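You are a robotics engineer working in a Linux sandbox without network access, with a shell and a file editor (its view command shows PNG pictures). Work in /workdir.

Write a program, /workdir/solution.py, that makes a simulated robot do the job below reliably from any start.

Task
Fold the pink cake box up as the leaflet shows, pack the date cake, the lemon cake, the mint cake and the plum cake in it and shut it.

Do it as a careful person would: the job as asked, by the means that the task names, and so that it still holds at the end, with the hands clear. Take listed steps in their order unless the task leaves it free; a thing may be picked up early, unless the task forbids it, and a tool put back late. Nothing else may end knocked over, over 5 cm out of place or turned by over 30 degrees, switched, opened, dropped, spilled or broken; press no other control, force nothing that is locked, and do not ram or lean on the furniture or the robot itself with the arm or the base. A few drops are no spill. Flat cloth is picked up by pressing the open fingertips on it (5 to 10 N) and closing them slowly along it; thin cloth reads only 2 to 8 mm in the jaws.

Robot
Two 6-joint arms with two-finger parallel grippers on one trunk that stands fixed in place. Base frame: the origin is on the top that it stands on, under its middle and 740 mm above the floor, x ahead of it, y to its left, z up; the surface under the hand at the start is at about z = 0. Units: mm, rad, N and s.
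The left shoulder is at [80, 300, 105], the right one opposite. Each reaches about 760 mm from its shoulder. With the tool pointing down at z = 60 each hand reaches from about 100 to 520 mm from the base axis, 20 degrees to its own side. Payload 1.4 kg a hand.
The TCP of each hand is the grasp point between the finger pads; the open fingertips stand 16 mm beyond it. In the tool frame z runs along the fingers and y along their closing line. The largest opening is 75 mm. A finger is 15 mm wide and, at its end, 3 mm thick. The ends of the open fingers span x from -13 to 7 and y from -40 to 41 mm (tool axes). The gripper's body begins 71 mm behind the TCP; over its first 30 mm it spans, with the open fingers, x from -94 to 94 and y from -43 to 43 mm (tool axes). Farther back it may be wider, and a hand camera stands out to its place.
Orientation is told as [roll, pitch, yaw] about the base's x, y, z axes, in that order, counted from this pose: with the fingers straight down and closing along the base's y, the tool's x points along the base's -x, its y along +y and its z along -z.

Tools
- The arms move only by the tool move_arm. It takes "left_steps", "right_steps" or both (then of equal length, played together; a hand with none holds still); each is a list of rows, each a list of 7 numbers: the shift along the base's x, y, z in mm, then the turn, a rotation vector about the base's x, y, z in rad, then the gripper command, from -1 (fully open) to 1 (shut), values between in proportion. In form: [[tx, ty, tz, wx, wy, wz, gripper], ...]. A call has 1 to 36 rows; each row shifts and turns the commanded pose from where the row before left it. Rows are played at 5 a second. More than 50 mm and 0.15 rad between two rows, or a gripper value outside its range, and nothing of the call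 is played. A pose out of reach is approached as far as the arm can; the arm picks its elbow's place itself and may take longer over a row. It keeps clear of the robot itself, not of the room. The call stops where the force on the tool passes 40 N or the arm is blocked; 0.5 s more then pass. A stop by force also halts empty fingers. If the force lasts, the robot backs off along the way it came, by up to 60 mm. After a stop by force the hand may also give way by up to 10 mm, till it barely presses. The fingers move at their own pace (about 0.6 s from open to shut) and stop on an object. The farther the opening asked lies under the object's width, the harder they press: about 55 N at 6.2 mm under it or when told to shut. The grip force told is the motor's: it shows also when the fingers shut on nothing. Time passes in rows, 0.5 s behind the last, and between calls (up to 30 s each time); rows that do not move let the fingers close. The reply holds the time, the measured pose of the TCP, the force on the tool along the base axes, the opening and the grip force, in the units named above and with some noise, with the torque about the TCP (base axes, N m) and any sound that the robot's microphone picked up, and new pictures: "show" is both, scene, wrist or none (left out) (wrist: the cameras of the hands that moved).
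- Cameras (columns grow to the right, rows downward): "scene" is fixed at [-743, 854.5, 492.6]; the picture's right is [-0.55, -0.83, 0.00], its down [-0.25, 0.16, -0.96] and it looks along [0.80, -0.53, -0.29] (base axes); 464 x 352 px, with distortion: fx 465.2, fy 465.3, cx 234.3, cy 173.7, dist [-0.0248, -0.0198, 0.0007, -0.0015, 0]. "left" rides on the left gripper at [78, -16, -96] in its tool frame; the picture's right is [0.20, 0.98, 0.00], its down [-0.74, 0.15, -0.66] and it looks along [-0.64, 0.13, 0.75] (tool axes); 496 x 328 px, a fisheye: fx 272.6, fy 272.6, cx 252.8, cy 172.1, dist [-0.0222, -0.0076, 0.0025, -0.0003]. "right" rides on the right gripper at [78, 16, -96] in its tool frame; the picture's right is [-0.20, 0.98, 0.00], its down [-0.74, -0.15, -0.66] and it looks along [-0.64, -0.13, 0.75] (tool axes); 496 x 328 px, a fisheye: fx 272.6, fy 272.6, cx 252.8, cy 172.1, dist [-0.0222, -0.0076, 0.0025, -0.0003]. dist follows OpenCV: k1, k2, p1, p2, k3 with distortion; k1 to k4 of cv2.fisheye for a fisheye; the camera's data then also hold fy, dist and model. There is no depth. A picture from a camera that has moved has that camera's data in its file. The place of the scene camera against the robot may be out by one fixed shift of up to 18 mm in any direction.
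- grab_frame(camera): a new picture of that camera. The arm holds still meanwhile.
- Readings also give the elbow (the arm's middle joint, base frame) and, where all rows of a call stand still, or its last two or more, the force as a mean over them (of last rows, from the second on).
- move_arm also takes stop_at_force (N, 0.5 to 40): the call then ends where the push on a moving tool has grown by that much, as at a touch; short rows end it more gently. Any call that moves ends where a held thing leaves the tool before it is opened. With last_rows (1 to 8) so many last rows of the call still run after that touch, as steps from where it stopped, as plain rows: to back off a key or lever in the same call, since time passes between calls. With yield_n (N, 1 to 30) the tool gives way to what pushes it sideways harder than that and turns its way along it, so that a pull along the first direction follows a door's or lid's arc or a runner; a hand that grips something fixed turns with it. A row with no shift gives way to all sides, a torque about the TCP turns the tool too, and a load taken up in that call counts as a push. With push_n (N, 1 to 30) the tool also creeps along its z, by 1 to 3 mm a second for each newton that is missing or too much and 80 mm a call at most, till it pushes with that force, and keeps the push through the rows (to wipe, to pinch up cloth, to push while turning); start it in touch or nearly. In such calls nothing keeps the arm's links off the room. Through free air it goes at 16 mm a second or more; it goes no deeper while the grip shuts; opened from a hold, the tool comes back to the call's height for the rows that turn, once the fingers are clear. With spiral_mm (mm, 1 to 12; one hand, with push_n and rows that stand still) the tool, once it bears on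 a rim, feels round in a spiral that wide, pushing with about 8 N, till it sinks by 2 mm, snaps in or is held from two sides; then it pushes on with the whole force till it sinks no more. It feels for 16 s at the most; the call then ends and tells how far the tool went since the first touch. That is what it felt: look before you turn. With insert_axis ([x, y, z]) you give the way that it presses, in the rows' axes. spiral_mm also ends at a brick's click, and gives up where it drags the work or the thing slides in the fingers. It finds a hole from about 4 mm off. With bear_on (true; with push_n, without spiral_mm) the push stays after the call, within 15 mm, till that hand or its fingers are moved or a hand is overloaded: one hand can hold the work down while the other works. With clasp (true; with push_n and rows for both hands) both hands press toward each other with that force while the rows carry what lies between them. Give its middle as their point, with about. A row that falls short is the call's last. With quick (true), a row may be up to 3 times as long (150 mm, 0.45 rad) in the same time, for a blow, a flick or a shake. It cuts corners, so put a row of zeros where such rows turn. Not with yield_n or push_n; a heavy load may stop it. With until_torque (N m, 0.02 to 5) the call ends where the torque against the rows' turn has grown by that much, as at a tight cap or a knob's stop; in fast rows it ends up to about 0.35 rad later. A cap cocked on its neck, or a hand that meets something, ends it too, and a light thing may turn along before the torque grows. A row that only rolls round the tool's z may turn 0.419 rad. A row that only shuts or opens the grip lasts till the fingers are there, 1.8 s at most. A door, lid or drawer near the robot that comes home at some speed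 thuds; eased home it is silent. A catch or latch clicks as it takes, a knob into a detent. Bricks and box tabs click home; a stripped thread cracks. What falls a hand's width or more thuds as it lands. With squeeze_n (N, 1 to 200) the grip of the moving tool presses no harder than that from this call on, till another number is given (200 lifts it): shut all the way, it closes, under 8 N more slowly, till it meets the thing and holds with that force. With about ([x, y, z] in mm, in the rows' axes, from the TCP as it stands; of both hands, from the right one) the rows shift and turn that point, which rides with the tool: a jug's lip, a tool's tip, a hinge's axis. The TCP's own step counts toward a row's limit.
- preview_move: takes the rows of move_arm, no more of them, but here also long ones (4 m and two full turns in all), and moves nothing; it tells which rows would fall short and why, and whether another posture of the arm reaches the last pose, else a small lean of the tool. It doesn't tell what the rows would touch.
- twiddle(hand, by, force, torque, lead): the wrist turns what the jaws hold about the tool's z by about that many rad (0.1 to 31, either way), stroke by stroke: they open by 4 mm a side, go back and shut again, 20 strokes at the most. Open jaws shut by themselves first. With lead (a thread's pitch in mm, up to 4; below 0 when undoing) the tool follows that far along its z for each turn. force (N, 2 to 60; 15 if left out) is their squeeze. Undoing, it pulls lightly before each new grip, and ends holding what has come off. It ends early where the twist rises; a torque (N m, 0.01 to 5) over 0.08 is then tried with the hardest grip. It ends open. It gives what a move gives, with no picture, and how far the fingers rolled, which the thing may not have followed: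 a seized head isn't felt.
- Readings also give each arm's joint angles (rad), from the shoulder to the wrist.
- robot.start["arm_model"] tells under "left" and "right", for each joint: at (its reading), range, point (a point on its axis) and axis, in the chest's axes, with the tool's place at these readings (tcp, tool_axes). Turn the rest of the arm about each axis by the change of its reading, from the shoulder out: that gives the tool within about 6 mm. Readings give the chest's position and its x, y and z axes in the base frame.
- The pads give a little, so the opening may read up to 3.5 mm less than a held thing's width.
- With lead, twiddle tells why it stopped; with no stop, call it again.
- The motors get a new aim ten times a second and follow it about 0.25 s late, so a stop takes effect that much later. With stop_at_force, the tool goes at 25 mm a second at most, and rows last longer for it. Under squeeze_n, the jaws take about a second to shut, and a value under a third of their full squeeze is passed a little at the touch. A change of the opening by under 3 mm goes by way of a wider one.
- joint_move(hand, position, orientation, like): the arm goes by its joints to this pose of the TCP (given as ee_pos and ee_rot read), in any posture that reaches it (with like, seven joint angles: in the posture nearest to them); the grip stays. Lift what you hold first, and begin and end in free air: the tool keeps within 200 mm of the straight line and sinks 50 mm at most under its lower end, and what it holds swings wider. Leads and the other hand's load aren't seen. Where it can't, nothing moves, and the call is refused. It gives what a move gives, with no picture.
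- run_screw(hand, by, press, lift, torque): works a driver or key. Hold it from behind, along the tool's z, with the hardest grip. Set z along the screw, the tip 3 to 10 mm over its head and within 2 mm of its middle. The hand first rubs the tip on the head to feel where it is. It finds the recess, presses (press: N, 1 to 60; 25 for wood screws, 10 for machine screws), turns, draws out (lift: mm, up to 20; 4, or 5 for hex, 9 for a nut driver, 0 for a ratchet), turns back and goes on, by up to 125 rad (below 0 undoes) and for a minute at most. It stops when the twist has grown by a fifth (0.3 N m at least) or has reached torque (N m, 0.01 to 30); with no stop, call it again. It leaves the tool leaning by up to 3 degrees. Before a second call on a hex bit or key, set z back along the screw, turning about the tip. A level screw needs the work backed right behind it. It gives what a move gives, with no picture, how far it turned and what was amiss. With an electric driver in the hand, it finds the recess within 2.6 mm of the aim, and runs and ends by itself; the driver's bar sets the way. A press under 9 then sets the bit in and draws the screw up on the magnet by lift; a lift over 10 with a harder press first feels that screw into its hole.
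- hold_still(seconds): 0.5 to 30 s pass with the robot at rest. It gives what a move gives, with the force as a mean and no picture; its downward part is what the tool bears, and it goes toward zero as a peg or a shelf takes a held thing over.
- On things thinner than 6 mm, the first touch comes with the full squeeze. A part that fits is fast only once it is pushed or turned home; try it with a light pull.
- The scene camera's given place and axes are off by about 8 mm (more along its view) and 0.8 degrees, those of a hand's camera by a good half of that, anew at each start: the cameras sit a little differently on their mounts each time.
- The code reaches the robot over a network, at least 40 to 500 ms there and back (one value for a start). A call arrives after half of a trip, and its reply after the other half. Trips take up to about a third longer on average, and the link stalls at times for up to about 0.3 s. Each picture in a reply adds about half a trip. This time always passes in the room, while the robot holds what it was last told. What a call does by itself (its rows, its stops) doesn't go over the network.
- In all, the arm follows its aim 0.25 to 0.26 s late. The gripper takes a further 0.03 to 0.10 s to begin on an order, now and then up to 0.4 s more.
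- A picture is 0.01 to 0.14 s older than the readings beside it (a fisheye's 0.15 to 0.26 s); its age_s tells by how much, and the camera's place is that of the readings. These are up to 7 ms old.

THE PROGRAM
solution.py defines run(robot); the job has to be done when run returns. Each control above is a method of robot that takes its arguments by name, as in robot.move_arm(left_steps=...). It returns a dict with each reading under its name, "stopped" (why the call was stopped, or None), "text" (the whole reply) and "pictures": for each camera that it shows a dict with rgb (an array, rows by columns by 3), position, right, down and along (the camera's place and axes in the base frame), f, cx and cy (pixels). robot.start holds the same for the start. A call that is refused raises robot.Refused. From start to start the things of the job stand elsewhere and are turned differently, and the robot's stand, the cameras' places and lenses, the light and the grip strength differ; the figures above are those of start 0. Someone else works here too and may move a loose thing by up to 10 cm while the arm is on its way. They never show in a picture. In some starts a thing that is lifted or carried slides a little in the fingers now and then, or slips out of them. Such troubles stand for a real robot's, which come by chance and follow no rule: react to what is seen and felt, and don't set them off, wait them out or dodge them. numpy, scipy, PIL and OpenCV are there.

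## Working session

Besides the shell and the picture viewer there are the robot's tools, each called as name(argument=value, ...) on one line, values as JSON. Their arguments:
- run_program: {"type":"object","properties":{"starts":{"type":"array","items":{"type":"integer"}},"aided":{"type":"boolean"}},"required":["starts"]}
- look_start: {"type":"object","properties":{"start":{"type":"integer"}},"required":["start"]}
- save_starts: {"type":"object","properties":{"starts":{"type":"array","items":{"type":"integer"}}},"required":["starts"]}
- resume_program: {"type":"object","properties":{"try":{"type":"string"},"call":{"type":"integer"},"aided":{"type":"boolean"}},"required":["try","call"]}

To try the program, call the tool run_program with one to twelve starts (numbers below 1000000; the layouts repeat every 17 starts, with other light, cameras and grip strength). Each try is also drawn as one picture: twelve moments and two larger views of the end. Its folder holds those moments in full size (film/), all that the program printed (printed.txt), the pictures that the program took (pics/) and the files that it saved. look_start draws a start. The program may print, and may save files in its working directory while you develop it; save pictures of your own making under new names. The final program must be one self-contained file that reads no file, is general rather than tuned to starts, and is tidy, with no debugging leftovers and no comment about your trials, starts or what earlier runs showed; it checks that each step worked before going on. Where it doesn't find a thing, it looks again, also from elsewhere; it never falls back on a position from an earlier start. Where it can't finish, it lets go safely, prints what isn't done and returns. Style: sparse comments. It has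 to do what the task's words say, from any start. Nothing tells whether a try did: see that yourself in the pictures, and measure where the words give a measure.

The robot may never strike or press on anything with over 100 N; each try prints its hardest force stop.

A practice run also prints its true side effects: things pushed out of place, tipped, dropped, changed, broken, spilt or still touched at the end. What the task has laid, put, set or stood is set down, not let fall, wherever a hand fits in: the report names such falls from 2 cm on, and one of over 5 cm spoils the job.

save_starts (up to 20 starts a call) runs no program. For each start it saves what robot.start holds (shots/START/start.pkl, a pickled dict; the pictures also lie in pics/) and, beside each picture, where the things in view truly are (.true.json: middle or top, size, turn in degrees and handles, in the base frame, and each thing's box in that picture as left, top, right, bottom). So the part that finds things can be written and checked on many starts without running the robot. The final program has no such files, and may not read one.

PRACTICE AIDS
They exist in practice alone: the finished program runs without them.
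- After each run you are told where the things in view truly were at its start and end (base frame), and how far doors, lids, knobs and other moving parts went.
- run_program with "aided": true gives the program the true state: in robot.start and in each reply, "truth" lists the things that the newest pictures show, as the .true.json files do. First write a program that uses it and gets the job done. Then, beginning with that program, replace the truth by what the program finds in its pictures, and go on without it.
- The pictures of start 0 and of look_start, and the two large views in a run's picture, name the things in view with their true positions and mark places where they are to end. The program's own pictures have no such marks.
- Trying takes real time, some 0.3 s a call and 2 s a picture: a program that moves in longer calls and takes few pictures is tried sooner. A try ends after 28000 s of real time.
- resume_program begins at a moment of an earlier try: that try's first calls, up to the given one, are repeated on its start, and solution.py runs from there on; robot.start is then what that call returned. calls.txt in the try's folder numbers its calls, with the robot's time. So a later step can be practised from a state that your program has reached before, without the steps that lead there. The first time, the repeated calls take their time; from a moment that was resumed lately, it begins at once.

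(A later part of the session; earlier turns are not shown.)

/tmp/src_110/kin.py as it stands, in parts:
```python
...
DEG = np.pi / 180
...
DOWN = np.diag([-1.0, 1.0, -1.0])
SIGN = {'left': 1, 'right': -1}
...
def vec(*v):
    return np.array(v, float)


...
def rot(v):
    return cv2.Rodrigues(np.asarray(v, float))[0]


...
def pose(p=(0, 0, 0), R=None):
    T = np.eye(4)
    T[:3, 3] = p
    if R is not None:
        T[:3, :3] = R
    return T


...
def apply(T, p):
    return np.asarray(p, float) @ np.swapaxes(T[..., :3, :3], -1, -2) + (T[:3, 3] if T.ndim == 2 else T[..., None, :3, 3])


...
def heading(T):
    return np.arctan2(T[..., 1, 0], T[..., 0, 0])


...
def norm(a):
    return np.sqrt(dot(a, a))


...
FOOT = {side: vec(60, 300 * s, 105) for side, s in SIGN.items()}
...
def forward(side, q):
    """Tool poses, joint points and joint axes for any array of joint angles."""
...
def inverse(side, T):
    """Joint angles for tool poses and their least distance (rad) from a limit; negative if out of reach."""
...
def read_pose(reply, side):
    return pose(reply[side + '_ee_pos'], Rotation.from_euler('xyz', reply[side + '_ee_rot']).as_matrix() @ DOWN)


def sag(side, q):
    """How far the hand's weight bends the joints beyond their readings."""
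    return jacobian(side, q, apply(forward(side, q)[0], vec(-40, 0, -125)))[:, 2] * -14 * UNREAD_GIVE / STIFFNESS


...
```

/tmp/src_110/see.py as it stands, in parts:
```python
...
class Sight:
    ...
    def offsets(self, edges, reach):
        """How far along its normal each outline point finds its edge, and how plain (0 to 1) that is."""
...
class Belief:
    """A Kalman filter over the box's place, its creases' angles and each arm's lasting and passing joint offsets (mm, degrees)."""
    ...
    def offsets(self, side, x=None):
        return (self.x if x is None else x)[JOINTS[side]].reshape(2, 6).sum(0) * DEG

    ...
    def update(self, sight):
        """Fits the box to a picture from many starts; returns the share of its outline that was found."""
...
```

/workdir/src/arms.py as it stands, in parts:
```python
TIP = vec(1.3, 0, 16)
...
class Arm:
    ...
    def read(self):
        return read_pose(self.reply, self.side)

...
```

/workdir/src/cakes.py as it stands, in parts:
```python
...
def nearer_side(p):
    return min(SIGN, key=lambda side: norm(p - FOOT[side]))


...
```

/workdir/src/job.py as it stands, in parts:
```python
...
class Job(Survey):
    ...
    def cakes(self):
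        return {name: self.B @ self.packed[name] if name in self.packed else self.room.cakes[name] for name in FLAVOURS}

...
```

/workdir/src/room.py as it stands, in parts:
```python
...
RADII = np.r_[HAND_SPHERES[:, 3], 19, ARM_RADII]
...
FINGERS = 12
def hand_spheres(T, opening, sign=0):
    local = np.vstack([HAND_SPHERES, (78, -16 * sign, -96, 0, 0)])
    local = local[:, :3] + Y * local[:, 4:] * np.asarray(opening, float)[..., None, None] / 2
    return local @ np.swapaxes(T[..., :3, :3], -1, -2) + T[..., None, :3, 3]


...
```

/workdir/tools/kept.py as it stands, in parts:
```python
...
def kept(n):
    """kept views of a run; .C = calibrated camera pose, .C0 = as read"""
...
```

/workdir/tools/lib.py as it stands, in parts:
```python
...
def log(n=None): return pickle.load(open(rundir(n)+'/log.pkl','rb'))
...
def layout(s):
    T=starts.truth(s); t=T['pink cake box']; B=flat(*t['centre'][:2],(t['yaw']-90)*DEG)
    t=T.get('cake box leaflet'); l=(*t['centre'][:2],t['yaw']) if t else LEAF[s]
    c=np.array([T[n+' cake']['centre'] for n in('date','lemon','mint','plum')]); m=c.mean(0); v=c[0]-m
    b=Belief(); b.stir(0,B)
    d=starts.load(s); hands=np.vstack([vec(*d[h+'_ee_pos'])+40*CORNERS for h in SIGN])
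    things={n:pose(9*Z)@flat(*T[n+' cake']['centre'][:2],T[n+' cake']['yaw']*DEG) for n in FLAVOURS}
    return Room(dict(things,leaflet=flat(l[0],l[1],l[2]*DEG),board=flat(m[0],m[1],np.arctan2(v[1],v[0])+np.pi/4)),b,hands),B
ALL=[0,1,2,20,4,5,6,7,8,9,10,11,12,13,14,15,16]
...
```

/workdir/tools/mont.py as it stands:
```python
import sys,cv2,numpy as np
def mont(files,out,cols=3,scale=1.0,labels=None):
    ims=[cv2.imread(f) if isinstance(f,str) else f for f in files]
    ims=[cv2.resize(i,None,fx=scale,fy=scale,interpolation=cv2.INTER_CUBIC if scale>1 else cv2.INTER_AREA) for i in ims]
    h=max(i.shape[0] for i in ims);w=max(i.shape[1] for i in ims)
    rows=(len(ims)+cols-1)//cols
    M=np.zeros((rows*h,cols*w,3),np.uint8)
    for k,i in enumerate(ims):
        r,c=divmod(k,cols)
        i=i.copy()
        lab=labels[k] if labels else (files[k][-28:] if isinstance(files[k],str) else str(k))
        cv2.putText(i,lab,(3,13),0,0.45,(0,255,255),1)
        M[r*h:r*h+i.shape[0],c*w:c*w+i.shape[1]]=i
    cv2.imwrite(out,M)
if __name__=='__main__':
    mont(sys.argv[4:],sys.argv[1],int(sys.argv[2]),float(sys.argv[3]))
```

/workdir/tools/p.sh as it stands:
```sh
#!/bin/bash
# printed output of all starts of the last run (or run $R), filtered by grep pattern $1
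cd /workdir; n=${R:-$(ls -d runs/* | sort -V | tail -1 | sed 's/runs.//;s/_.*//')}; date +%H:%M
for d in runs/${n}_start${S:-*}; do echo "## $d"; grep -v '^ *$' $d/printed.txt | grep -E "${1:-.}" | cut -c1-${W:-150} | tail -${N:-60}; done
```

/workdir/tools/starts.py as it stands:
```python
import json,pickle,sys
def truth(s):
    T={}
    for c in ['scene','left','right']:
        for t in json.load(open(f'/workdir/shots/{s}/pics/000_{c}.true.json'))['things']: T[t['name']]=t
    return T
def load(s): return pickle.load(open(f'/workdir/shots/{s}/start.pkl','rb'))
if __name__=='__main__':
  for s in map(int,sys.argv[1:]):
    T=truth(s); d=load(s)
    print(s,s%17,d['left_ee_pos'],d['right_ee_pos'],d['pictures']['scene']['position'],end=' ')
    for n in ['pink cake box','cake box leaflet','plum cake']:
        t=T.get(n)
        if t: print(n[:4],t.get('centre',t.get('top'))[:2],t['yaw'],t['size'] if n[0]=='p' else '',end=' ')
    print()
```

View /workdir/runs/118_start15/film.png

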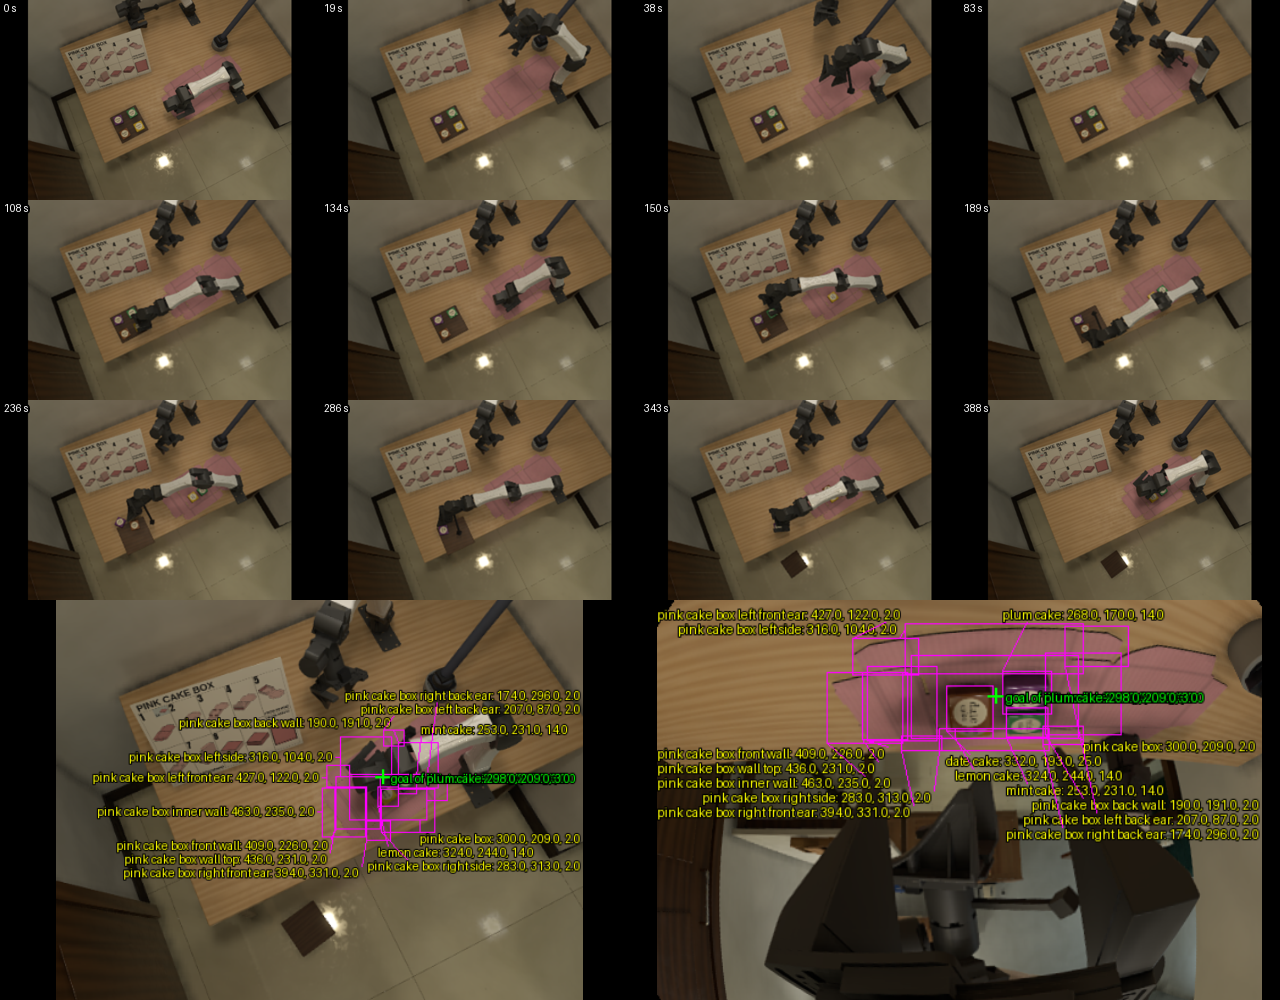

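```bash
cd /workdir && cat src/kin.py | sed -n 60,171p; S=33 N=200 W=130 tools/p.sh | grep -v 'see '| head -50
```

```text
def frame(z, y):
    z = unit(z)
    y = unit(y - z * np.dot(y, z))
    return np.column_stack([np.cross(y, z), y, z])


def blend(A, B, s):
    R = rot(s * rotvec(B[:3, :3] @ A[:3, :3].T)) @ A[:3, :3]
    return pose(A[:3, 3] + s * (B[:3, 3] - A[:3, 3]), R)


def flat(x, y, yaw):
    T = np.tile(np.eye(4), np.shape(yaw) + (1, 1))
    T[..., 0, 0] = T[..., 1, 1] = np.cos(yaw)
    T[..., 0, 1], T[..., 1, 0], T[..., 0, 3], T[..., 1, 3] = -np.sin(yaw), np.sin(yaw), x, y
    return T


def heading(T):
    return np.arctan2(T[..., 1, 0], T[..., 0, 0])


def dot(a, b):
    return np.einsum('...i,...i', a, b)


def norm(a):
    return np.sqrt(dot(a, a))


Q_LO = vec(-2.58, -1.535, 0.30, -1.535, 0.035, -2.059)
Q_HI = vec(3.01, 2.059, 3.054, 1.535, 3.106, 2.059)
UPPER, FORE, FORE_RISE, WRIST, HAND, HAND_OFFSET = 264.0, 245.0, 60.0, 74.0, 166.3, 44.0
FOOT = {side: vec(60, 300 * s, 105) for side, s in SIGN.items()}
STIFFNESS = vec(80, 80, 80, 10, 10, 10) * 1000
UNREAD_GIVE = 0.115
FRICTION_LAG = vec(0.4, 0.65, 0.65, 0.45, 0.5, 0.45) * DEG


def forward(side, q):
    """Tool poses, joint points and joint axes for any array of joint angles."""
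    s = SIGN[side]
    q = np.moveaxis(np.asarray(q, float), -1, 0)[..., None]
    out = np.cos(q[0]) * X - s * np.sin(q[0]) * Y
    across = np.cos(q[0]) * Y + s * np.sin(q[0]) * X

    def link(angle):
        return np.sin(angle) * out + np.cos(angle) * Z

    fore, last = q[1] + q[2], q[1] + q[2] + q[3]
    shoulder = FOOT[side] + 20 * out
    elbow = shoulder + UPPER * link(q[1])
    wrist = elbow + FORE * link(fore) + FORE_RISE * link(fore - np.pi / 2)
    hand = wrist + WRIST * link(last)
    up = link(last - np.pi / 2)
    z = np.sin(q[4]) * link(last) - s * np.cos(q[4]) * across
    level = s * np.cos(q[4]) * link(last) + np.sin(q[4]) * across
    x = -np.cos(q[5]) * up - s * np.sin(q[5]) * level
    y = np.cos(q[5]) * level - s * np.sin(q[5]) * up
    T = np.zeros(z.shape[:-1] + (4, 4))
    T[..., :3, :] = np.stack([x, y, z, hand + HAND * z + HAND_OFFSET * x], -1)
    T[..., 3, 3] = 1
    return (T, np.stack([shoulder - 20 * out, shoulder, elbow, wrist, hand, hand], -2),
            np.stack([0 * z - s * Z, across, across, across, s * up, -s * z], -2))


def inverse(side, T):
    """Joint angles for tool poses and their least distance (rad) from a limit; negative if out of reach."""
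    s = SIGN[side]
    x, y, z, p = np.moveaxis(T[..., :3, :], -1, 0)
    hand = p - HAND * z - HAND_OFFSET * x - FOOT[side]
    az = np.arctan2(hand[..., 1], hand[..., 0])
    cos, sin = np.cos(az)[..., None], np.sin(az)[..., None]
    out, across = cos * X + sin * Y, cos * Y - sin * X
    pitch = np.pi / 2 - np.arctan2(dot(z, out), -z[..., 2])
    swing = np.arcsin(np.clip(dot(z, across), -1, 1))
    up = out * np.sin(pitch)[..., None] + Z * np.cos(pitch)[..., None]
    roll = np.arctan2(dot(y, up), -dot(x, up))
    r, h = dot(hand, out) - 20 - WRIST * np.cos(pitch), hand[..., 2] + WRIST * np.sin(pitch)
    fore, d = np.hypot(FORE, FORE_RISE), np.hypot(r, h)
    bend = np.arccos(np.clip((d * d - UPPER ** 2 - fore ** 2) / (2 * UPPER * fore), -1, 1))
    q2 = np.arctan2(r, h) - np.arctan2(fore * np.sin(bend), UPPER + fore * np.cos(bend))
    q3 = bend + np.arctan2(FORE_RISE, FORE)
    q = np.stack([-s * az, q2, q3, pitch - q2 - q3 + np.pi / 2, np.pi / 2 + s * swing, -s * roll], -1)
    return q, np.minimum(np.minimum(q - Q_LO, Q_HI - q).min(-1), (UPPER + fore - 1 - d) / 50)


def jacobian(side, q, point=None):
    T, points, axes = forward(side, q)
    point = T[..., :3, 3] if point is None else point
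    return np.concatenate([np.cross(axes, point[..., None, :] - points), axes], -1)


def read_pose(reply, side):
    return pose(reply[side + '_ee_pos'], Rotation.from_euler('xyz', reply[side + '_ee_rot']).as_matrix() @ DOWN)


def sag(side, q):
    """How far the hand's weight bends the joints beyond their readings."""
    return jacobian(side, q, apply(forward(side, q)[0], vec(-40, 0, -125)))[:, 2] * -14 * UNREAD_GIVE / STIFFNESS


def climb(score, start, spread, rounds=9, tries=400, keep=12):
    """Random search that narrows round by round; score takes rows of values and the width of the search (1 at first)."""
    rng, pool = np.random.default_rng(0), np.atleast_2d(start)
    for width in 0.62 ** np.arange(rounds):
        pool = np.vstack([pool, rng.choice(pool, tries) + rng.normal(size=(tries, pool.shape[1])) * spread * width])
        scores = score(pool, width)
        pool = pool[np.argsort(-scores)[:keep]]
    return pool[0], scores.max()
07:41
## runs/118_start33
   #0 truth box (359,147,12)
   #30 cake date (751,165,42) z7  true [735. 186.   9.] -138.0 
   #30 cake lemon (679,113,38) z9  true [664. 131.   9.] -142.0 
   #30 cake mint (736,38,41) z6  true [719.  60.   9.] -138.0 
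   #30 cake plum (816,89,29) z1  true [790. 115.   9.] -150.0 
  plan logged 0s (376,136,10) left 0 25 
  shove lemon r646 (-90, -8, 50, 26, -8, 30)
   #33 cake lemon (679,110,35) z8  true [664. 131.   9.] -142.0 
   #33 cake mint (733,37,39) z8  true [719.  60.   9.] -138.0 
   #36 cake lemon (683,120,40) z8  true [667. 138.   9.] -138.0 
   #36 cake mint (733,40,42) z8  true [719.  60.   9.] -138.0 
   #36 cake plum (805,93,33) z7  true [790. 115.   9.] -150.0 
  shove lemon r648 (-90, -8, 50, 26, -8, 30)
   #38 cake lemon (683,119,39) z10  true [667. 138.   9.] -138.0 
   #38 cake mint (734,37,38) z9  true [719.  60.   9.] -138.0 
   #41 cake date (762,162,40) z4  true [735. 186.   9.] -138.0 
   #41 cake lemon (691,119,42) z10  true [669. 141.   9.] -136.0 
   #41 cake mint (747,33,39) z-0  true [719.  60.   9.] -138.0 
   #41 cake plum (817,89,26) z3  true [790. 115.   9.] -150.0 
  shove lemon r657 (-90, -8, 50, 26, -8, 30)
   #43 cake lemon (695,124,40) z8  true [678. 146.   9.] -139.0 
   #43 cake mint (733,39,40) z9  true [719.  60.   9.] -138.0 
   #46 cake date (763,175,38) z13  true [743. 197.   9.] -142.0 
   #46 cake lemon (702,152,59) z17  true [685. 173.   9.] -119.0 
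   #46 cake plum (813,92,27) z11  true [790. 115.   9.] -150.0 
  carry lemon left (29,32,-0) tilt 50
   #49 stopped in row 11 (left hand): the arm was blocked
   #50 cake lemon (726,152,58) z20  true [685. 173.   9.] -119.0 
 again pack 1 #50 t143 cpu43 
  TROUBLE #50 a cake lies out of reach ['pack', 'plan_shove']
  TROUBLE #55 a cake lies out of reach ['pack', 'plan_shove']
   #62 cake date (763,175,33) z8  true [743. 197.   9.] -142.0 
   #62 cake lemon (701,152,60) z12  true [685. 173.   9.] -119.0 
  plan logged 0s (378,135,10) left 12 25 
  carry lemon left (-35,32,0) tilt 50
   #63 stopped in row 11 (left hand): the arm was blocked
  TROUBLE #63 the left arm was stopped in row 11 (left hand): the arm was blocked; the commanded pose is ['pack', 'carry', 'carry'
   #70 cake date (761,174,39) z11  true [743. 197.   9.] -142.0 
   #70 cake lemon (700,153,60) z15  true [685. 173.   9.] -119.0 
  plan logged 0s (378,135,10) left 22 25 
  carry lemon left (29,32,0) tilt 50
   #72 cake date (763,173,25) z1  true [743. 197.   9.] -142.0 
   #72 cake lemon (706,150,56) z2  true [685. 173.   9.] -119.0 
   #72 cake mint (734,36,38) z2  true [719.  60.   9.] -138.0 
   #72 cake plum (809,89,31) z-0  true [790. 115.   9.] -150.0 
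   #75 stopped in row 8 (left hand): the arm was blocked
   #81 cake lemon (712,140,50) z17  true [696. 168.  20.] -118.0 29
 again pack 1 #81 t204 cpu48 
```

```bash
cd /workdir && cat src/find.py; cat tools/tr.py; cat tools/v.py
```

```text
# Colours as log(red / green) + j log(green / blue)
WHITE, FLAVOURS = 0.06 + 0.2j, {'date': 0.47 + 0.57j, 'lemon': 0.18 + 1.15j, 'mint': -0.45 + 0.5j, 'plum': 0.46 - 0.38j}


def likeness(sight, name):
    """For each pixel, how much (0 to 1) it looks like the named thing."""
    light = np.log(sight.rgb + 6)
    if name == 'board':
        level = (np.percentile(light[..., 0], 80) - 0.3 - light[..., 0]) / 0.6
    elif name in FLAVOURS:
        ratio = ((light[..., :2] - light[..., 1:]) @ (1, 1j) - WHITE) / (FLAVOURS[name] - WHITE)
        level = np.clip(1.5 * np.abs(ratio) - 0.3, 0, 1) * np.minimum(2.2 - np.abs(np.angle(ratio)) / 0.3, 1)
    else:
        level = sight.pink / 0.3
    return np.clip(level, 0, 1).astype(np.float32)


def ring(n):
    return flat(0, 0, np.arange(n) * 2 * np.pi / n)[:, :3, 0]


def square(half, alongs):
    return np.array([(half * n + along * np.cross(Z, n), n) for n in ring(4) for along in alongs])


def leaflet_marks():
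    face = frame(np.cross(X, (0, LEAFLET[1] + RIDGE, LEAFLET[2])), Z)
    marks = [((x, y, 0) + n * (30, 20, 0), n) for x in range(-160, 161, 80) for y in (66, 197) for n in ring(6) if (x, y) != (160, 66)]
    return np.vstack([marks, square(37, (-20, 20)) + [(160, 66, 0), (0, 0, 0)]]) @ face.T - [LEAFLET * Y, 0 * Y]


def cake_marks(radius=4):
    """The label's rim, then the rounded edges, which count only where they are seen side-on."""
    marks, core = [(21 * n + CAKE * Z, -n) for n in ring(16)], CAKE - radius
    for n, a in product(ring(4), (0, 30, 60)):
        side, c, s = np.cross(Z, n), np.cos(a * DEG), np.sin(a * DEG)
        edges = [(core[0] * n + along * side + z * Z, normal) for along in (-15, 0, 15) for z, normal in ((core[2], c * Z + s * n), (radius, c * n - s * Z))]
        marks += [(p + radius * normal, normal) for p, normal in edges + [(core[0] * (n + side) + z * Z, c * n + s * side) for z in (7, 15)]]
    return np.array(marks), np.arange(len(marks)) >= 16


def box_marks(angles):
    F = np.array(list(panel_frames(angles).values())[1:])
    R = F[OWNER, :3, :3]
    plain = (JOINED < 0) | (dot(R[:, :, 2], F[JOINED, :3, 2]) < 0.8)
    return np.stack([dot(R, SPOT[:, None]) + F[OWNER, :3, 3], dot(R, OUTWARD[:, None])], 1)[plain][::4]


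def pattern(name, angles):
    """Points on a thing's outlines with their outward directions, which of them lie on rounded edges, and how far (mm) to either side to compare."""
    if name in FLAVOURS:
        return *cake_marks(), (1.8, 7)
    if name == 'board':
        return square(85, range(-60, 61, 30)) + [5 * Z, 0 * Z], False, (4, 14)
    return (leaflet_marks(), False, (9, 20)) if name == 'leaflet' else (box_marks(angles), False, (5, 40))


def standing(x):
    """Poses from rows of x, y, z, heading."""
    T = flat(x[..., 0], x[..., 1], x[..., 3])
    T[..., 2, 3] = x[..., 2]
    return T


def seeds(middle, reach, step, turns):
    span = np.arange(-reach, reach + 1, step)
    return np.array([(x, y, 0, turn * DEG) for x in span for y in span if np.hypot(x, y) <= reach for turn in turns]) + (*middle, 0)


def locate(name, sights, belief, places, spread):
    """Searches pictures for a thing round the given places; returns its pose and how much of its outline (0 to 1) each one shows."""
    marks, rounded, reaches = pattern(name, belief.box(belief.x)[1])
    shots = [(sight, forward(sight.side, sight.q + belief.offsets(sight.side))[0] @ sight.seat, likeness(sight, name)) for sight in sights]

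    def shares(x, width):
        T = standing(x)
        p, normals = apply(T, marks[:, 0]), marks[:, 1] @ np.swapaxes(T[:, :3, :3], 1, 2)
        for sight, C, image in shots:
            rays, share = p - C[:3, 3], np.zeros(len(x))
            near = sight.view.inside(sight.view.project(p.mean(1), C), -60)
            if near.any():
                distance = norm(rays[near])
                weight = np.clip(1 - rounded * np.abs(dot(rays[near], normals[near])) / distance * 2, 0, 1)
                inner, outer = (sight.view.project(p[near] + s * np.interp(width, (0, 1), reaches) * normals[near], C) for s in (-1, 1))
                seen = sight.shows(inner, distance) & sight.shows(outer, distance)
                share[near] = dot(seen * weight, sample(image, inner) - sample(image, outer) - 0.1) / weight.sum(-1)
            yield share

    scores = np.concatenate([sum(shares(part, 1)) for part in np.array_split(places, len(places) // 3000 + 1)])
    x = climb(lambda x, width: sum(shares(x, width)), places[np.argsort(-scores)[:40]], spread, 7, 600, 30)[0]
    return standing(x), np.ravel(list(shares(x[None], 0.2)))
"""tr.py run start a b : readings between calls a and b, fingertips in the believed box frame"""
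import sys
exec(open('/workdir/tools/kept.py').read())
np.set_printoptions(precision=0,suppress=True)
L=log((int(sys.argv[1]),int(sys.argv[2]))); a,b=int(sys.argv[3]),int(sys.argv[4]); bel=Belief(); names=sys.argv[5:]
I=lambda v:'('+','.join('%.0f'%x for x in v)+')'
for r in L:
    if 'keep' in r and 'post' in r['keep']: bel.__dict__.update(pickle.loads(r['keep']['post']))
    if not a<=r['n']<=b: continue
    B,ang=bel.box(bel.x)
    if r['call']=='grab_frame':
        k={PARTS[t['name'][14:]]:t['now'] for t in r.get('truth',[]) if 'now' in t}
        print(r['n'],'pic',r['kw']['camera'][0],xyh(B),*['%s %.0f/%.0f'%(n,k.get(n,np.nan),ang[n]) for n in names]); continue
    o=[]
    for h in SIGN:
        if h+'_steps' in r['kw'] or r['call']=='hold_still' or 'B' in os.environ:
            q=inverse(h,read_pose(r,h))[0]; T=forward(h,q+sag(h,q)+bel.offsets(h))[0]
            o+=[h[0],len(r['kw'].get(h+'_steps',[])),I(apply(inv(B)@T,TIP)),'F',I(-B[:3,:3].T@r[h+'_ft_force']),'o%.0f'%r[h+'_opening']]
    print(r['n'],r['call'][:4],*o,(r['stopped'] or '')[:60],'click'*('click' in r['text']))
"""v.py run start n1 n2 ... : pictures with the posterior overlay (n+'p': prior, n+'r': raw)"""
import sys
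exec(open('/workdir/tools/kept.py').read())
def entries(run,start): return {r['n']:r for r in log((run,start)) if r.get('pictures')}
def sight_at(r):
    k=r['keep']; v=View.__new__(View); v.__dict__.update(k['view'])
    s=Sight(v,k['side'],k['q'],k['seat'],75,np.array([[0,0,-500.,1]])); s.range=k['range']; return s
def belief_at(r,which='post'):
    b=Belief(); b.__dict__.update(pickle.loads(r['keep'][which])); return b
if __name__=='__main__' and len(sys.argv)>3:
    E=entries(int(sys.argv[1]),int(sys.argv[2])); ims=[]
    for a in sys.argv[3:]:
        r=E[int(a.strip('pr'))]
        if 'keep' in r and 'post' in r['keep'] and a[-1]!='r': ims.append(overlay(sight_at(r),belief_at(r,'prior' if a[-1]=='p' else 'post'),a))
        else:
            im=bgr(list(r['pictures'].values())[0]['rgb']).astype(float); im=cv2.resize(np.clip(im*150/np.percentile(im.max(-1),70),0,255).astype(np.uint8),(496,328)); cv2.putText(im,a,(3,320),0,.42,(0,255,255),1); ims.append(im)
    ims=[cv2.resize(i,(496,328)) for i in ims]
    sheet(ims,min(len(ims),3 if len(ims)!=4 else 2),k=float(os.environ.get('K',1)))
```

```bash
cd /workdir && cat > tools/tw.py <<'E'
"""tw.py run start a b : readings between calls a and b, fingertips in the believed world frame"""
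import sys
exec(open('/workdir/tools/kept.py').read())
L=log((int(sys.argv[1]),int(sys.argv[2]))); a,b=int(sys.argv[3]),int(sys.argv[4]); bel=Belief()
I=lambda v:'('+','.join('%.0f'%x for x in v)+')'
for r in L:
    if 'keep' in r and 'post' in r['keep']: bel.__dict__.update(pickle.loads(r['keep']['post']))
    if not a<=r['n']<=b: continue
    if r['call']=='grab_frame':
        print(r['n'],'pic',r['kw']['camera'][0],'off',(bel.offsets(r['kw']['camera'])/DEG).round(1),*['%s%s%.0f'%(t['name'][-5:] if 'board' in t['name'] else t['name'][0],I(t['centre']),t['yaw']) for t in r.get('truth',[]) if t['name'].endswith(('cake','board'))]); continue
    o=[]
    for h in SIGN:
        if h+'_steps' in r['kw']:
            q=inverse(h,read_pose(r,h))[0]; T=forward(h,q+sag(h,q)+bel.offsets(h))[0]
            o+=[h[0],len(r['kw'].get(h+'_steps',[])),I(apply(T,TIP)),'q',I(q/DEG),'F',I(-vec(*r[h+'_ft_force'])),'o%.0f'%r[h+'_opening']]
    print(r['n'],*o,(r['stopped'] or '')[:60],'click'*('click' in r['text']))
E
python tools/tw.py 118 33 30 50; python tools/tw.py 118 33 73 76;  python tools/tw.py 118 16 56 60; python tools/tw.py 118 15 61 83
```

```text
30 pic l off [ 1.1 -0.5 -0.4 -5.  -1.5  1.9] d(735,186,20)-138 l(664,131,20)-142 m(719,60,20)-138 p(790,115,20)-150 board(727,123,5)-142
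31 r 13 (289,-63,132) q (47,13,84,74,89,2) F (-1,-1,1) o75  
32 l 17 (670,56,54) q (25,48,70,16,93,-91) F (-1,-0,-0) o0  
33 pic l off [ 1.  -0.8 -0.1 -5.  -1.6  1.8] d(735,186,20)-138 l(664,131,20)-142 m(719,60,20)-138 p(790,115,20)-150 board(727,123,5)-142
34 l 20 (704,90,51) q (20,53,62,20,89,-94) F (0,-0,2) o0  
35 l 3 (645,113,81) q (17,39,73,28,78,-85) F (-2,1,-0) o75  
36 pic l off [ 1.1 -1.  -0.1 -5.2 -1.6  1.7] d(735,186,20)-138 l(667,138,20)-138 m(719,60,20)-138 p(790,115,20)-150 board(727,123,5)-142
37 l 3 (675,66,59) q (24,48,68,18,92,-91) F (5,-2,-0) o0  
38 pic l off [ 1.  -0.9 -0.  -5.2 -1.6  1.7] d(735,186,20)-138 l(667,138,20)-138 m(719,60,20)-138 p(790,115,20)-150 board(727,123,5)-142
39 l 20 (708,96,58) q (20,53,60,21,89,-94) F (-3,1,1) o0  
40 l 24 (690,132,81) q (4,67,25,55,67,80) F (-3,1,-1) o75  
41 pic l off [ 1.  -1.1  0.  -4.8 -1.8  1.7] d(735,186,20)-138 l(669,141,20)-136 m(719,60,20)-138 p(790,115,20)-150 board(727,123,5)-142
42 l 25 (686,65,66) q (24,50,64,19,92,-92) F (1,-0,-1) o0  
43 pic l off [ 1.  -1.   0.  -5.1 -1.7  1.6] d(735,186,20)-138 l(678,146,20)-139 m(719,60,20)-138 p(790,115,20)-150 board(727,123,5)-142
44 l 20 (717,103,44) q (19,57,56,23,88,-95) F (3,0,2) o0  
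45 l 23 (650,160,118) q (6,41,62,41,85,84) F (-4,-0,-0) o75  
46 pic l off [ 1.  -1.3 -0.1 -5.3 -1.6  1.6] d(743,197,20)-142 l(685,173,20)-119 m(719,60,20)-138 p(790,115,20)-150 board(727,123,5)-142
47 l 13 (697,150,75) q (9,67,21,52,75,-16) F (-2,1,-0) o75  
48 pic l off [ 1.  -1.2  0.1 -5.1 -1.6  1.6] d(743,197,20)-142 l(685,173,20)-119 m(719,60,20)-138 p(790,115,20)-150 board(727,123,5)-142
49 l 11 (638,147,74) q (12,49,50,52,98,67) F (3,-0,2) o75 stopped in row 11 (left hand): the arm was blocked; the comm 
50 pic l off [ 1.2 -0.9  0.1 -4.6 -1.8  1.7] d(743,197,20)-142 l(685,173,20)-119 m(719,60,20)-138 p(790,115,20)-150 board(727,123,5)-142
73 l 14 (703,154,22) q (8,62,43,33,72,-19) F (-0,-0,-1) o52  
74 l 6 (675,155,9) q (8,71,24,54,73,-18) F (-4,0,1) o52  
75 l 8 (399,176,74) q (2,8,112,49,44,-71) F (2,1,1) o52 stopped in row 8 (left hand): the arm was blocked; the comma 
76 l 8 (700,152,88) q (9,66,21,51,77,-15) F (-2,-0,-1) o52  
56 pic l off [ 0.8 -0.9 -0.1 -4.9 -1.7  1.2] d(736,187,20)-139 l(675,166,20)-118 m(719,60,20)-138 p(790,115,20)-150 board(727,123,5)-142
57 l 13 (695,144,98) q (9,64,21,52,75,-15) F (1,0,-0) o75  
58 pic l off [ 0.8 -0.9 -0.1 -5.  -1.7  1.2] d(736,187,20)-139 l(675,166,20)-118 m(719,60,20)-138 p(790,115,20)-150 board(727,123,5)-142
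59 l 14 (667,172,57) q (8,45,67,22,80,-13) F (5,-1,2) o41 stopped in row 10 (left hand): the force on the tool passed  
60 l 5 (677,170,80) q (8,45,64,24,80,-13) F (0,-0,1) o66  
61 pic l off [ 0.4 -1.1  0.6 -0.4  0.9 -0.7] d(778,272,20)-173 l(324,244,14)100 m(253,231,14)102 p(782,182,20)175
62 l 14 (802,310,61) q (-8,77,25,14,73,82) F (-3,-1,0) o17  
63 pic l off [ 0.5 -1.2  0.5 -0.4  0.7 -0.7] d(778,272,20)-173 l(324,244,14)100 m(253,231,14)102 p(782,182,20)175 board(735,225,5)-177
64 l 22 (796,275,49) q (-5,74,31,13,75,83) F (4,1,0) o0  
65 l 5 (703,229,87) q (9,57,37,46,114,77) F (1,-1,1) o75  
66 pic l off [ 0.5 -1.2  0.5 -0.4  0.7 -0.7] d(765,245,20)170 l(324,244,14)100 m(253,231,14)102 p(782,181,20)175 board(735,224,5)-177
67 l 8 (799,293,65) q (-8,71,39,3,72,84) F (-2,0,-0) o42  
68 pic l off [ 0.5 -1.2  0.5 -0.4  0.7 -0.7] d(765,245,20)170 l(324,244,14)100 m(253,231,14)102 p(782,181,20)175 board(735,224,5)-177
69 l 20 (790,247,56) q (-3,67,49,-3,76,84) F (0,1,1) o0  
70 l 5 (669,272,112) q (-6,48,50,45,75,87) F (1,1,0) o75  
71 pic l off [ 0.5 -1.2  0.5 -0.4  0.7 -0.7] d(758,222,20)169 l(324,244,14)100 m(253,231,14)102 p(780,165,20)179 board(735,224,5)-177
72 l 4 (789,250,67) q (-4,70,38,9,73,82) F (-4,-0,-0) o48  
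73 pic l off [ 0.5 -1.2  0.5 -0.4  0.7 -0.7] d(758,222,20)169 l(324,244,14)100 m(253,231,14)102 p(780,165,20)179 board(735,224,5)-177
74 l 28 (750,191,49) q (2,57,64,-4,79,86) F (-1,-0,1) o0  
75 l 4 (696,205,119) q (8,46,54,35,104,94) F (-2,0,1) o75  
76 pic l off [ 0.5 -1.2  0.5 -0.4  0.7 -0.7] d(722,163,20)167 l(324,244,14)100 m(253,231,14)102 p(782,131,18)-143 board(735,224,5)-177
77 l 22 (744,115,64) q (24,68,41,10,115,-75) F (2,-1,-0) o0  
78 pic l off [ 0.5 -1.2  0.5 -0.4  0.7 -0.7] d(722,163,20)167 l(324,244,14)100 m(253,231,14)102 p(782,131,18)-143 board(735,224,5)-177
79 l 34 (734,215,49) q (15,55,69,-6,106,-80) F (1,0,0) o0  
80 l 24 (666,219,98) q (-3,51,49,44,67,81) F (4,0,2) o75  
81 pic l off [ 0.5 -1.2  0.5 -0.4  0.7 -0.7] d(706,256,20)168 l(324,244,14)100 m(253,231,14)102 p(777,198,17)-138 board(727,302,5)179
82 l 12 (706,253,88) q (2,54,44,32,81,-7) F (-2,1,-1) o75  
83 pic l off [ 0.5 -1.2  0.5 -0.4  0.7 -0.7] d(706,256,20)168 l(324,244,14)100 m(253,231,14)102 p(777,198,17)-138 board(727,302,5)179
```

```bash
cd /workdir && cat > /tmp/rm.py <<'E'
exec(open('/workdir/tools/lib.py').read())
r=np.arange(560,800,1.)
for roll in 0,10,-10,20,-20:
  print('roll',roll)
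  for tilt in 46,50,53,56,60:
    o=[]
    for yaw in -40,-30,-20,-10,0,10,20,30,40:
        R=rot(yaw*DEG*Z)@rot(-tilt*DEG*Y)@rot(roll*DEG*Z)@DOWN
        T=np.array([pose(vec(60+x,300,22)-R@TIP,R) for x in r])
        q,reach=inverse('left',T); ok=(reach>0)&(q[:,2]>27*DEG)
        o.append(r[ok].max())
    P=hand_spheres(T[0],52,1); h=P[:,2]-RADII[:-10]
    print('  tilt',tilt,np.array(o).astype(int),'cam low %.0f at %.0f behind'%(h[-1],apply(T[0],TIP)[0]-P[-1,0]),'others %.0f'%h[FINGERS:-1].min())
for s in ALL:
    room,B=layout(s); o=[]
    for n,C in room.cakes.items():
        side=nearer_side(C[:3,3]); out=C[:3,3]-FOOT[side]
        o.append((round(norm(out[:2])),round((heading(C)/DEG-np.arctan2(out[1],out[0])/DEG+45)%90-45)))
    print(s,sorted(o))
E
python /tmp/rm.py
```

```text
roll 0
  tilt 46 [629 647 659 667 669 667 659 647 629] cam low 26 at 92 behind others 56
  tilt 50 [643 662 675 683 686 683 675 662 643] cam low 16 at 93 behind others 48
  tilt 53 [653 673 687 696 698 696 687 673 653] cam low 9 at 94 behind others 42
  tilt 56 [663 684 698 707 710 707 698 684 663] cam low 2 at 94 behind others 35
  tilt 60 [676 697 713 722 725 722 713 697 676] cam low -7 at 93 behind others 27
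roll 10
  tilt 46 [624 642 656 665 670 669 663 652 636] cam low 28 at 82 behind others 57
  tilt 50 [637 658 673 682 687 686 679 667 650] cam low 19 at 83 behind others 49
  tilt 53 [647 669 684 694 699 698 691 679 660] cam low 12 at 83 behind others 42
  tilt 56 [657 679 695 706 710 709 702 689 670] cam low 5 at 84 behind others 36
  tilt 60 [670 693 710 720 725 724 716 703 683] cam low -4 at 83 behind others 27
roll -10
  tilt 46 [636 652 663 669 670 665 656 642 624] cam low 24 at 102 behind others 57
  tilt 50 [650 667 679 686 687 682 673 658 637] cam low 15 at 103 behind others 49
  tilt 53 [660 679 691 698 699 694 684 669 647] cam low 8 at 103 behind others 42
  tilt 56 [670 689 702 709 710 706 695 679 657] cam low 1 at 103 behind others 36
  tilt 60 [683 703 716 724 725 720 710 693 670] cam low -9 at 103 behind others 27
roll 20
  tilt 46 [619 639 655 665 671 672 668 658 643] cam low 33 at 71 behind others 58
  tilt 50 [632 654 671 682 688 689 684 673 657] cam low 24 at 72 behind others 50
  tilt 53 [642 665 682 694 700 701 696 685 667] cam low 17 at 73 behind others 44
  tilt 56 [652 676 693 705 712 712 707 695 677] cam low 10 at 73 behind others 38
  tilt 60 [665 689 707 720 726 727 721 709 690] cam low 1 at 73 behind others 29
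roll -20
  tilt 46 [643 658 668 672 671 665 655 639 619] cam low 25 at 110 behind others 58
  tilt 50 [657 673 684 689 688 682 671 654 632] cam low 16 at 111 behind others 50
  tilt 53 [667 685 696 701 700 694 682 665 642] cam low 8 at 111 behind others 44
  tilt 56 [677 695 707 712 712 705 693 676 652] cam low 1 at 112 behind others 38
  tilt 60 [690 709 721 727 726 720 707 689 665] cam low -8 at 111 behind others 29
0 [(406, -37), (464, -42), (481, -26), (532, 43)]
1 [(523, 27), (563, 23), (607, 19), (642, 31)]
2 [(557, -23), (597, -27), (640, -16), (676, -35)]
20 [(467, 20), (501, 26), (555, 6), (582, 26)]
4 [(500, 20), (537, 33), (585, 21), (617, 17)]
5 [(553, -33), (611, 38), (627, -32), (679, -35)]
6 [(536, -2), (552, -15), (625, -13), (639, -9)]
7 [(538, -8), (558, -13), (627, -3), (645, -23)]
8 [(497, -33), (552, -37), (574, -24), (622, -44)]
9 [(528, 12), (549, 10), (618, 7), (635, 19)]
10 [(519, -19), (555, -23), (605, -12), (636, -32)]
11 [(585, -9), (594, -6), (676, 3), (683, -8)]
12 [(512, -9), (534, -14), (602, -3), (620, -24)]
13 [(488, 20), (526, 33), (574, 21), (606, 17)]
14 [(566, -8), (591, -21), (654, -19), (676, -14)]
15 [(629, 6), (644, 18), (719, 9), (732, 4)]
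16 [(627, -36), (685, -38), (701, -28), (753, 44)]
```

```bash
cd /workdir && python tools/v.py 118 5 65r 67r 69r 77r 100r 102r; python tools/tw.py 118 5 59 78 | cut -c1-200;  python tools/tw.py 118 5 84 102| cut -c1-200
```

```text
59 pic l off [ 1.5 -1.2  0.2 -2.7 -0.4  1. ] d(379,189,14)-34 l(660,119,20)-49 m(728,178,20)-45 p(349,140,14)-30 board(665,182,5)-49
60 l 14 (663,103,20) q (11,63,38,42,64,-29) F (2,0,0) o51  
61 l 6 (632,108,31) q (11,69,20,63,65,-28) F (-4,0,-0) o51  
62 l 18 (296,159,73) q (49,9,109,80,133,112) F (-2,2,1) o51  
63 pic l off [ 1.5 -1.2  0.2 -2.7 -0.4  0.9] d(314,208,14)-37 l(290,172,75)58 m(728,178,20)-45 p(281,161,14)-34
64 l 10 (294,153,33) q (52,15,113,75,135,117) F (0,2,-10) o51  
65 l 9 (293,154,85) q (51,12,104,87,134,115) F (-0,-0,1) o58  
66 l 24 (265,149,68) q (45,15,100,85,91,-82) F (1,-0,1) o74  
67 pic l off [ 1.5 -1.2  0.2 -2.7 -0.4  0.9] d(314,208,14)-37 l(289,165,36)58 m(728,178,20)-45 p(282,161,14)-34
68 l 14 (288,148,78) q (29,11,100,72,90,14) F (1,0,1) o63  
69 pic l off [ 1.5 -1.2  0.2 -2.7 -0.4  0.9] d(314,208,14)-37 l(289,165,36)58 m(728,178,20)-45 p(282,161,14)-34
70 l 15 (299,158,25) q (30,15,108,60,90,-3) F (-0,1,-10) o51  
71 l 6 (300,159,81) q (29,13,97,73,91,-4) F (1,-1,1) o51  
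72 l 2 (337,216,76) q (18,14,97,72,91,-15) F (3,-0,1) o51  
73 pic l off [ 1.5 -1.2  0.2 -2.7 -0.4  0.9] d(313,207,14)-37 l(327,226,86)58 m(728,178,20)-45 p(283,163,14)-34
74 l 11 (332,211,25) q (19,17,106,61,90,-15) F (-1,0,-17) o51  
75 l 9 (335,213,69) q (18,15,97,72,90,-15) F (0,0,2) o58  
76 l 14 (317,258,70) q (-13,15,105,79,73,63) F (-1,1,-0) o74  
77 pic l off [ 1.5 -1.2  0.2 -2.7 -0.4  0.9] d(312,206,14)-37 l(322,221,36)58 m(728,178,20)-45 p(282,162,14)-35
78 l 15 (781,188,61) q (-2,75,31,10,64,77) F (-2,-0,-0) o0  
84 pic l off [ 1.5 -1.2  0.2 -2.7 -0.4  0.9] d(312,206,14)-37 l(322,221,36)58 m(685,109,20)-25 p(282,162,14)-35 board(664,182,5)-49
85 l 14 (692,89,22) q (15,61,46,26,82,-8) F (1,-0,-1) o52  
86 l 6 (679,93,42) q (15,68,23,48,82,-8) F (-4,1,-0) o52  
87 l 5 (573,31,70) q (26,34,82,16,90,-0) F (-3,1,0) o52  
88 pic l off [ 1.5 -1.2  0.2 -2.7 -0.4  0.9] d(312,206,14)-37 l(322,221,36)58 m(538,64,21)-24 p(282,162,14)-35 board(664,182,5)-49
89 l 9 (580,35,19) q (25,40,84,11,90,-1) F (2,-1,-0) o52  
90 l 9 (584,30,91) q (26,36,73,23,90,-1) F (2,-1,1) o59  
91 l 5 (613,2,76) q (21,54,45,39,78,28) F (6,-2,1) o74  
92 pic l off [ 1.5 -1.2  0.2 -2.7 -0.4  0.9] d(312,206,14)-37 l(322,221,36)58 m(575,50,11)-24 p(282,162,14)-35 board(664,182,5)-49
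93 l 5 (585,32,72) q (25,53,42,52,89,-3) F (1,-0,2) o74  
94 pic l off [ 1.5 -1.2  0.2 -2.7 -0.4  0.9] d(312,206,14)-37 l(322,221,36)58 m(575,50,11)-24 p(282,162,14)-35 board(664,182,5)-49
95 l 14 (580,31,14) q (26,50,61,35,90,-1) F (1,0,-1) o51  
96 l 6 (580,32,72) q (26,51,46,50,90,-1) F (-0,0,2) o51  
97 l 14 (295,152,82) q (16,9,105,82,55,-110) F (-2,2,-1) o51  
98 pic l off [ 1.5 -1.2  0.1 -3.3 -0.2  0.6] d(312,206,14)-37 l(322,221,36)58 m(291,164,80)-121 p(282,162,14)-35
99 l 14 (233,181,16) q (16,1,128,71,58,-118) F (-1,0,-4) o51  
100 l 9 (232,176,82) q (16,-4,117,86,57,-118) F (2,-0,1) o58  
101 l 12 (305,170,84) q (42,14,100,75,109,-22) F (0,-0,1) o74  
102 pic l off [ 1.6 -1.2  0.1 -2.9 -0.   0.8] d(312,206,14)-37 l(322,221,36)58 m(226,191,14)-127 p(282,162,14)-35Traceback (most recent call last):
  File "/workdir/tools/v.py", line 13, in <module>
    r=E[int(a.strip('pr'))]
      ~^^^^^^^^^^^^^^^^^^^^
KeyError: 65
```

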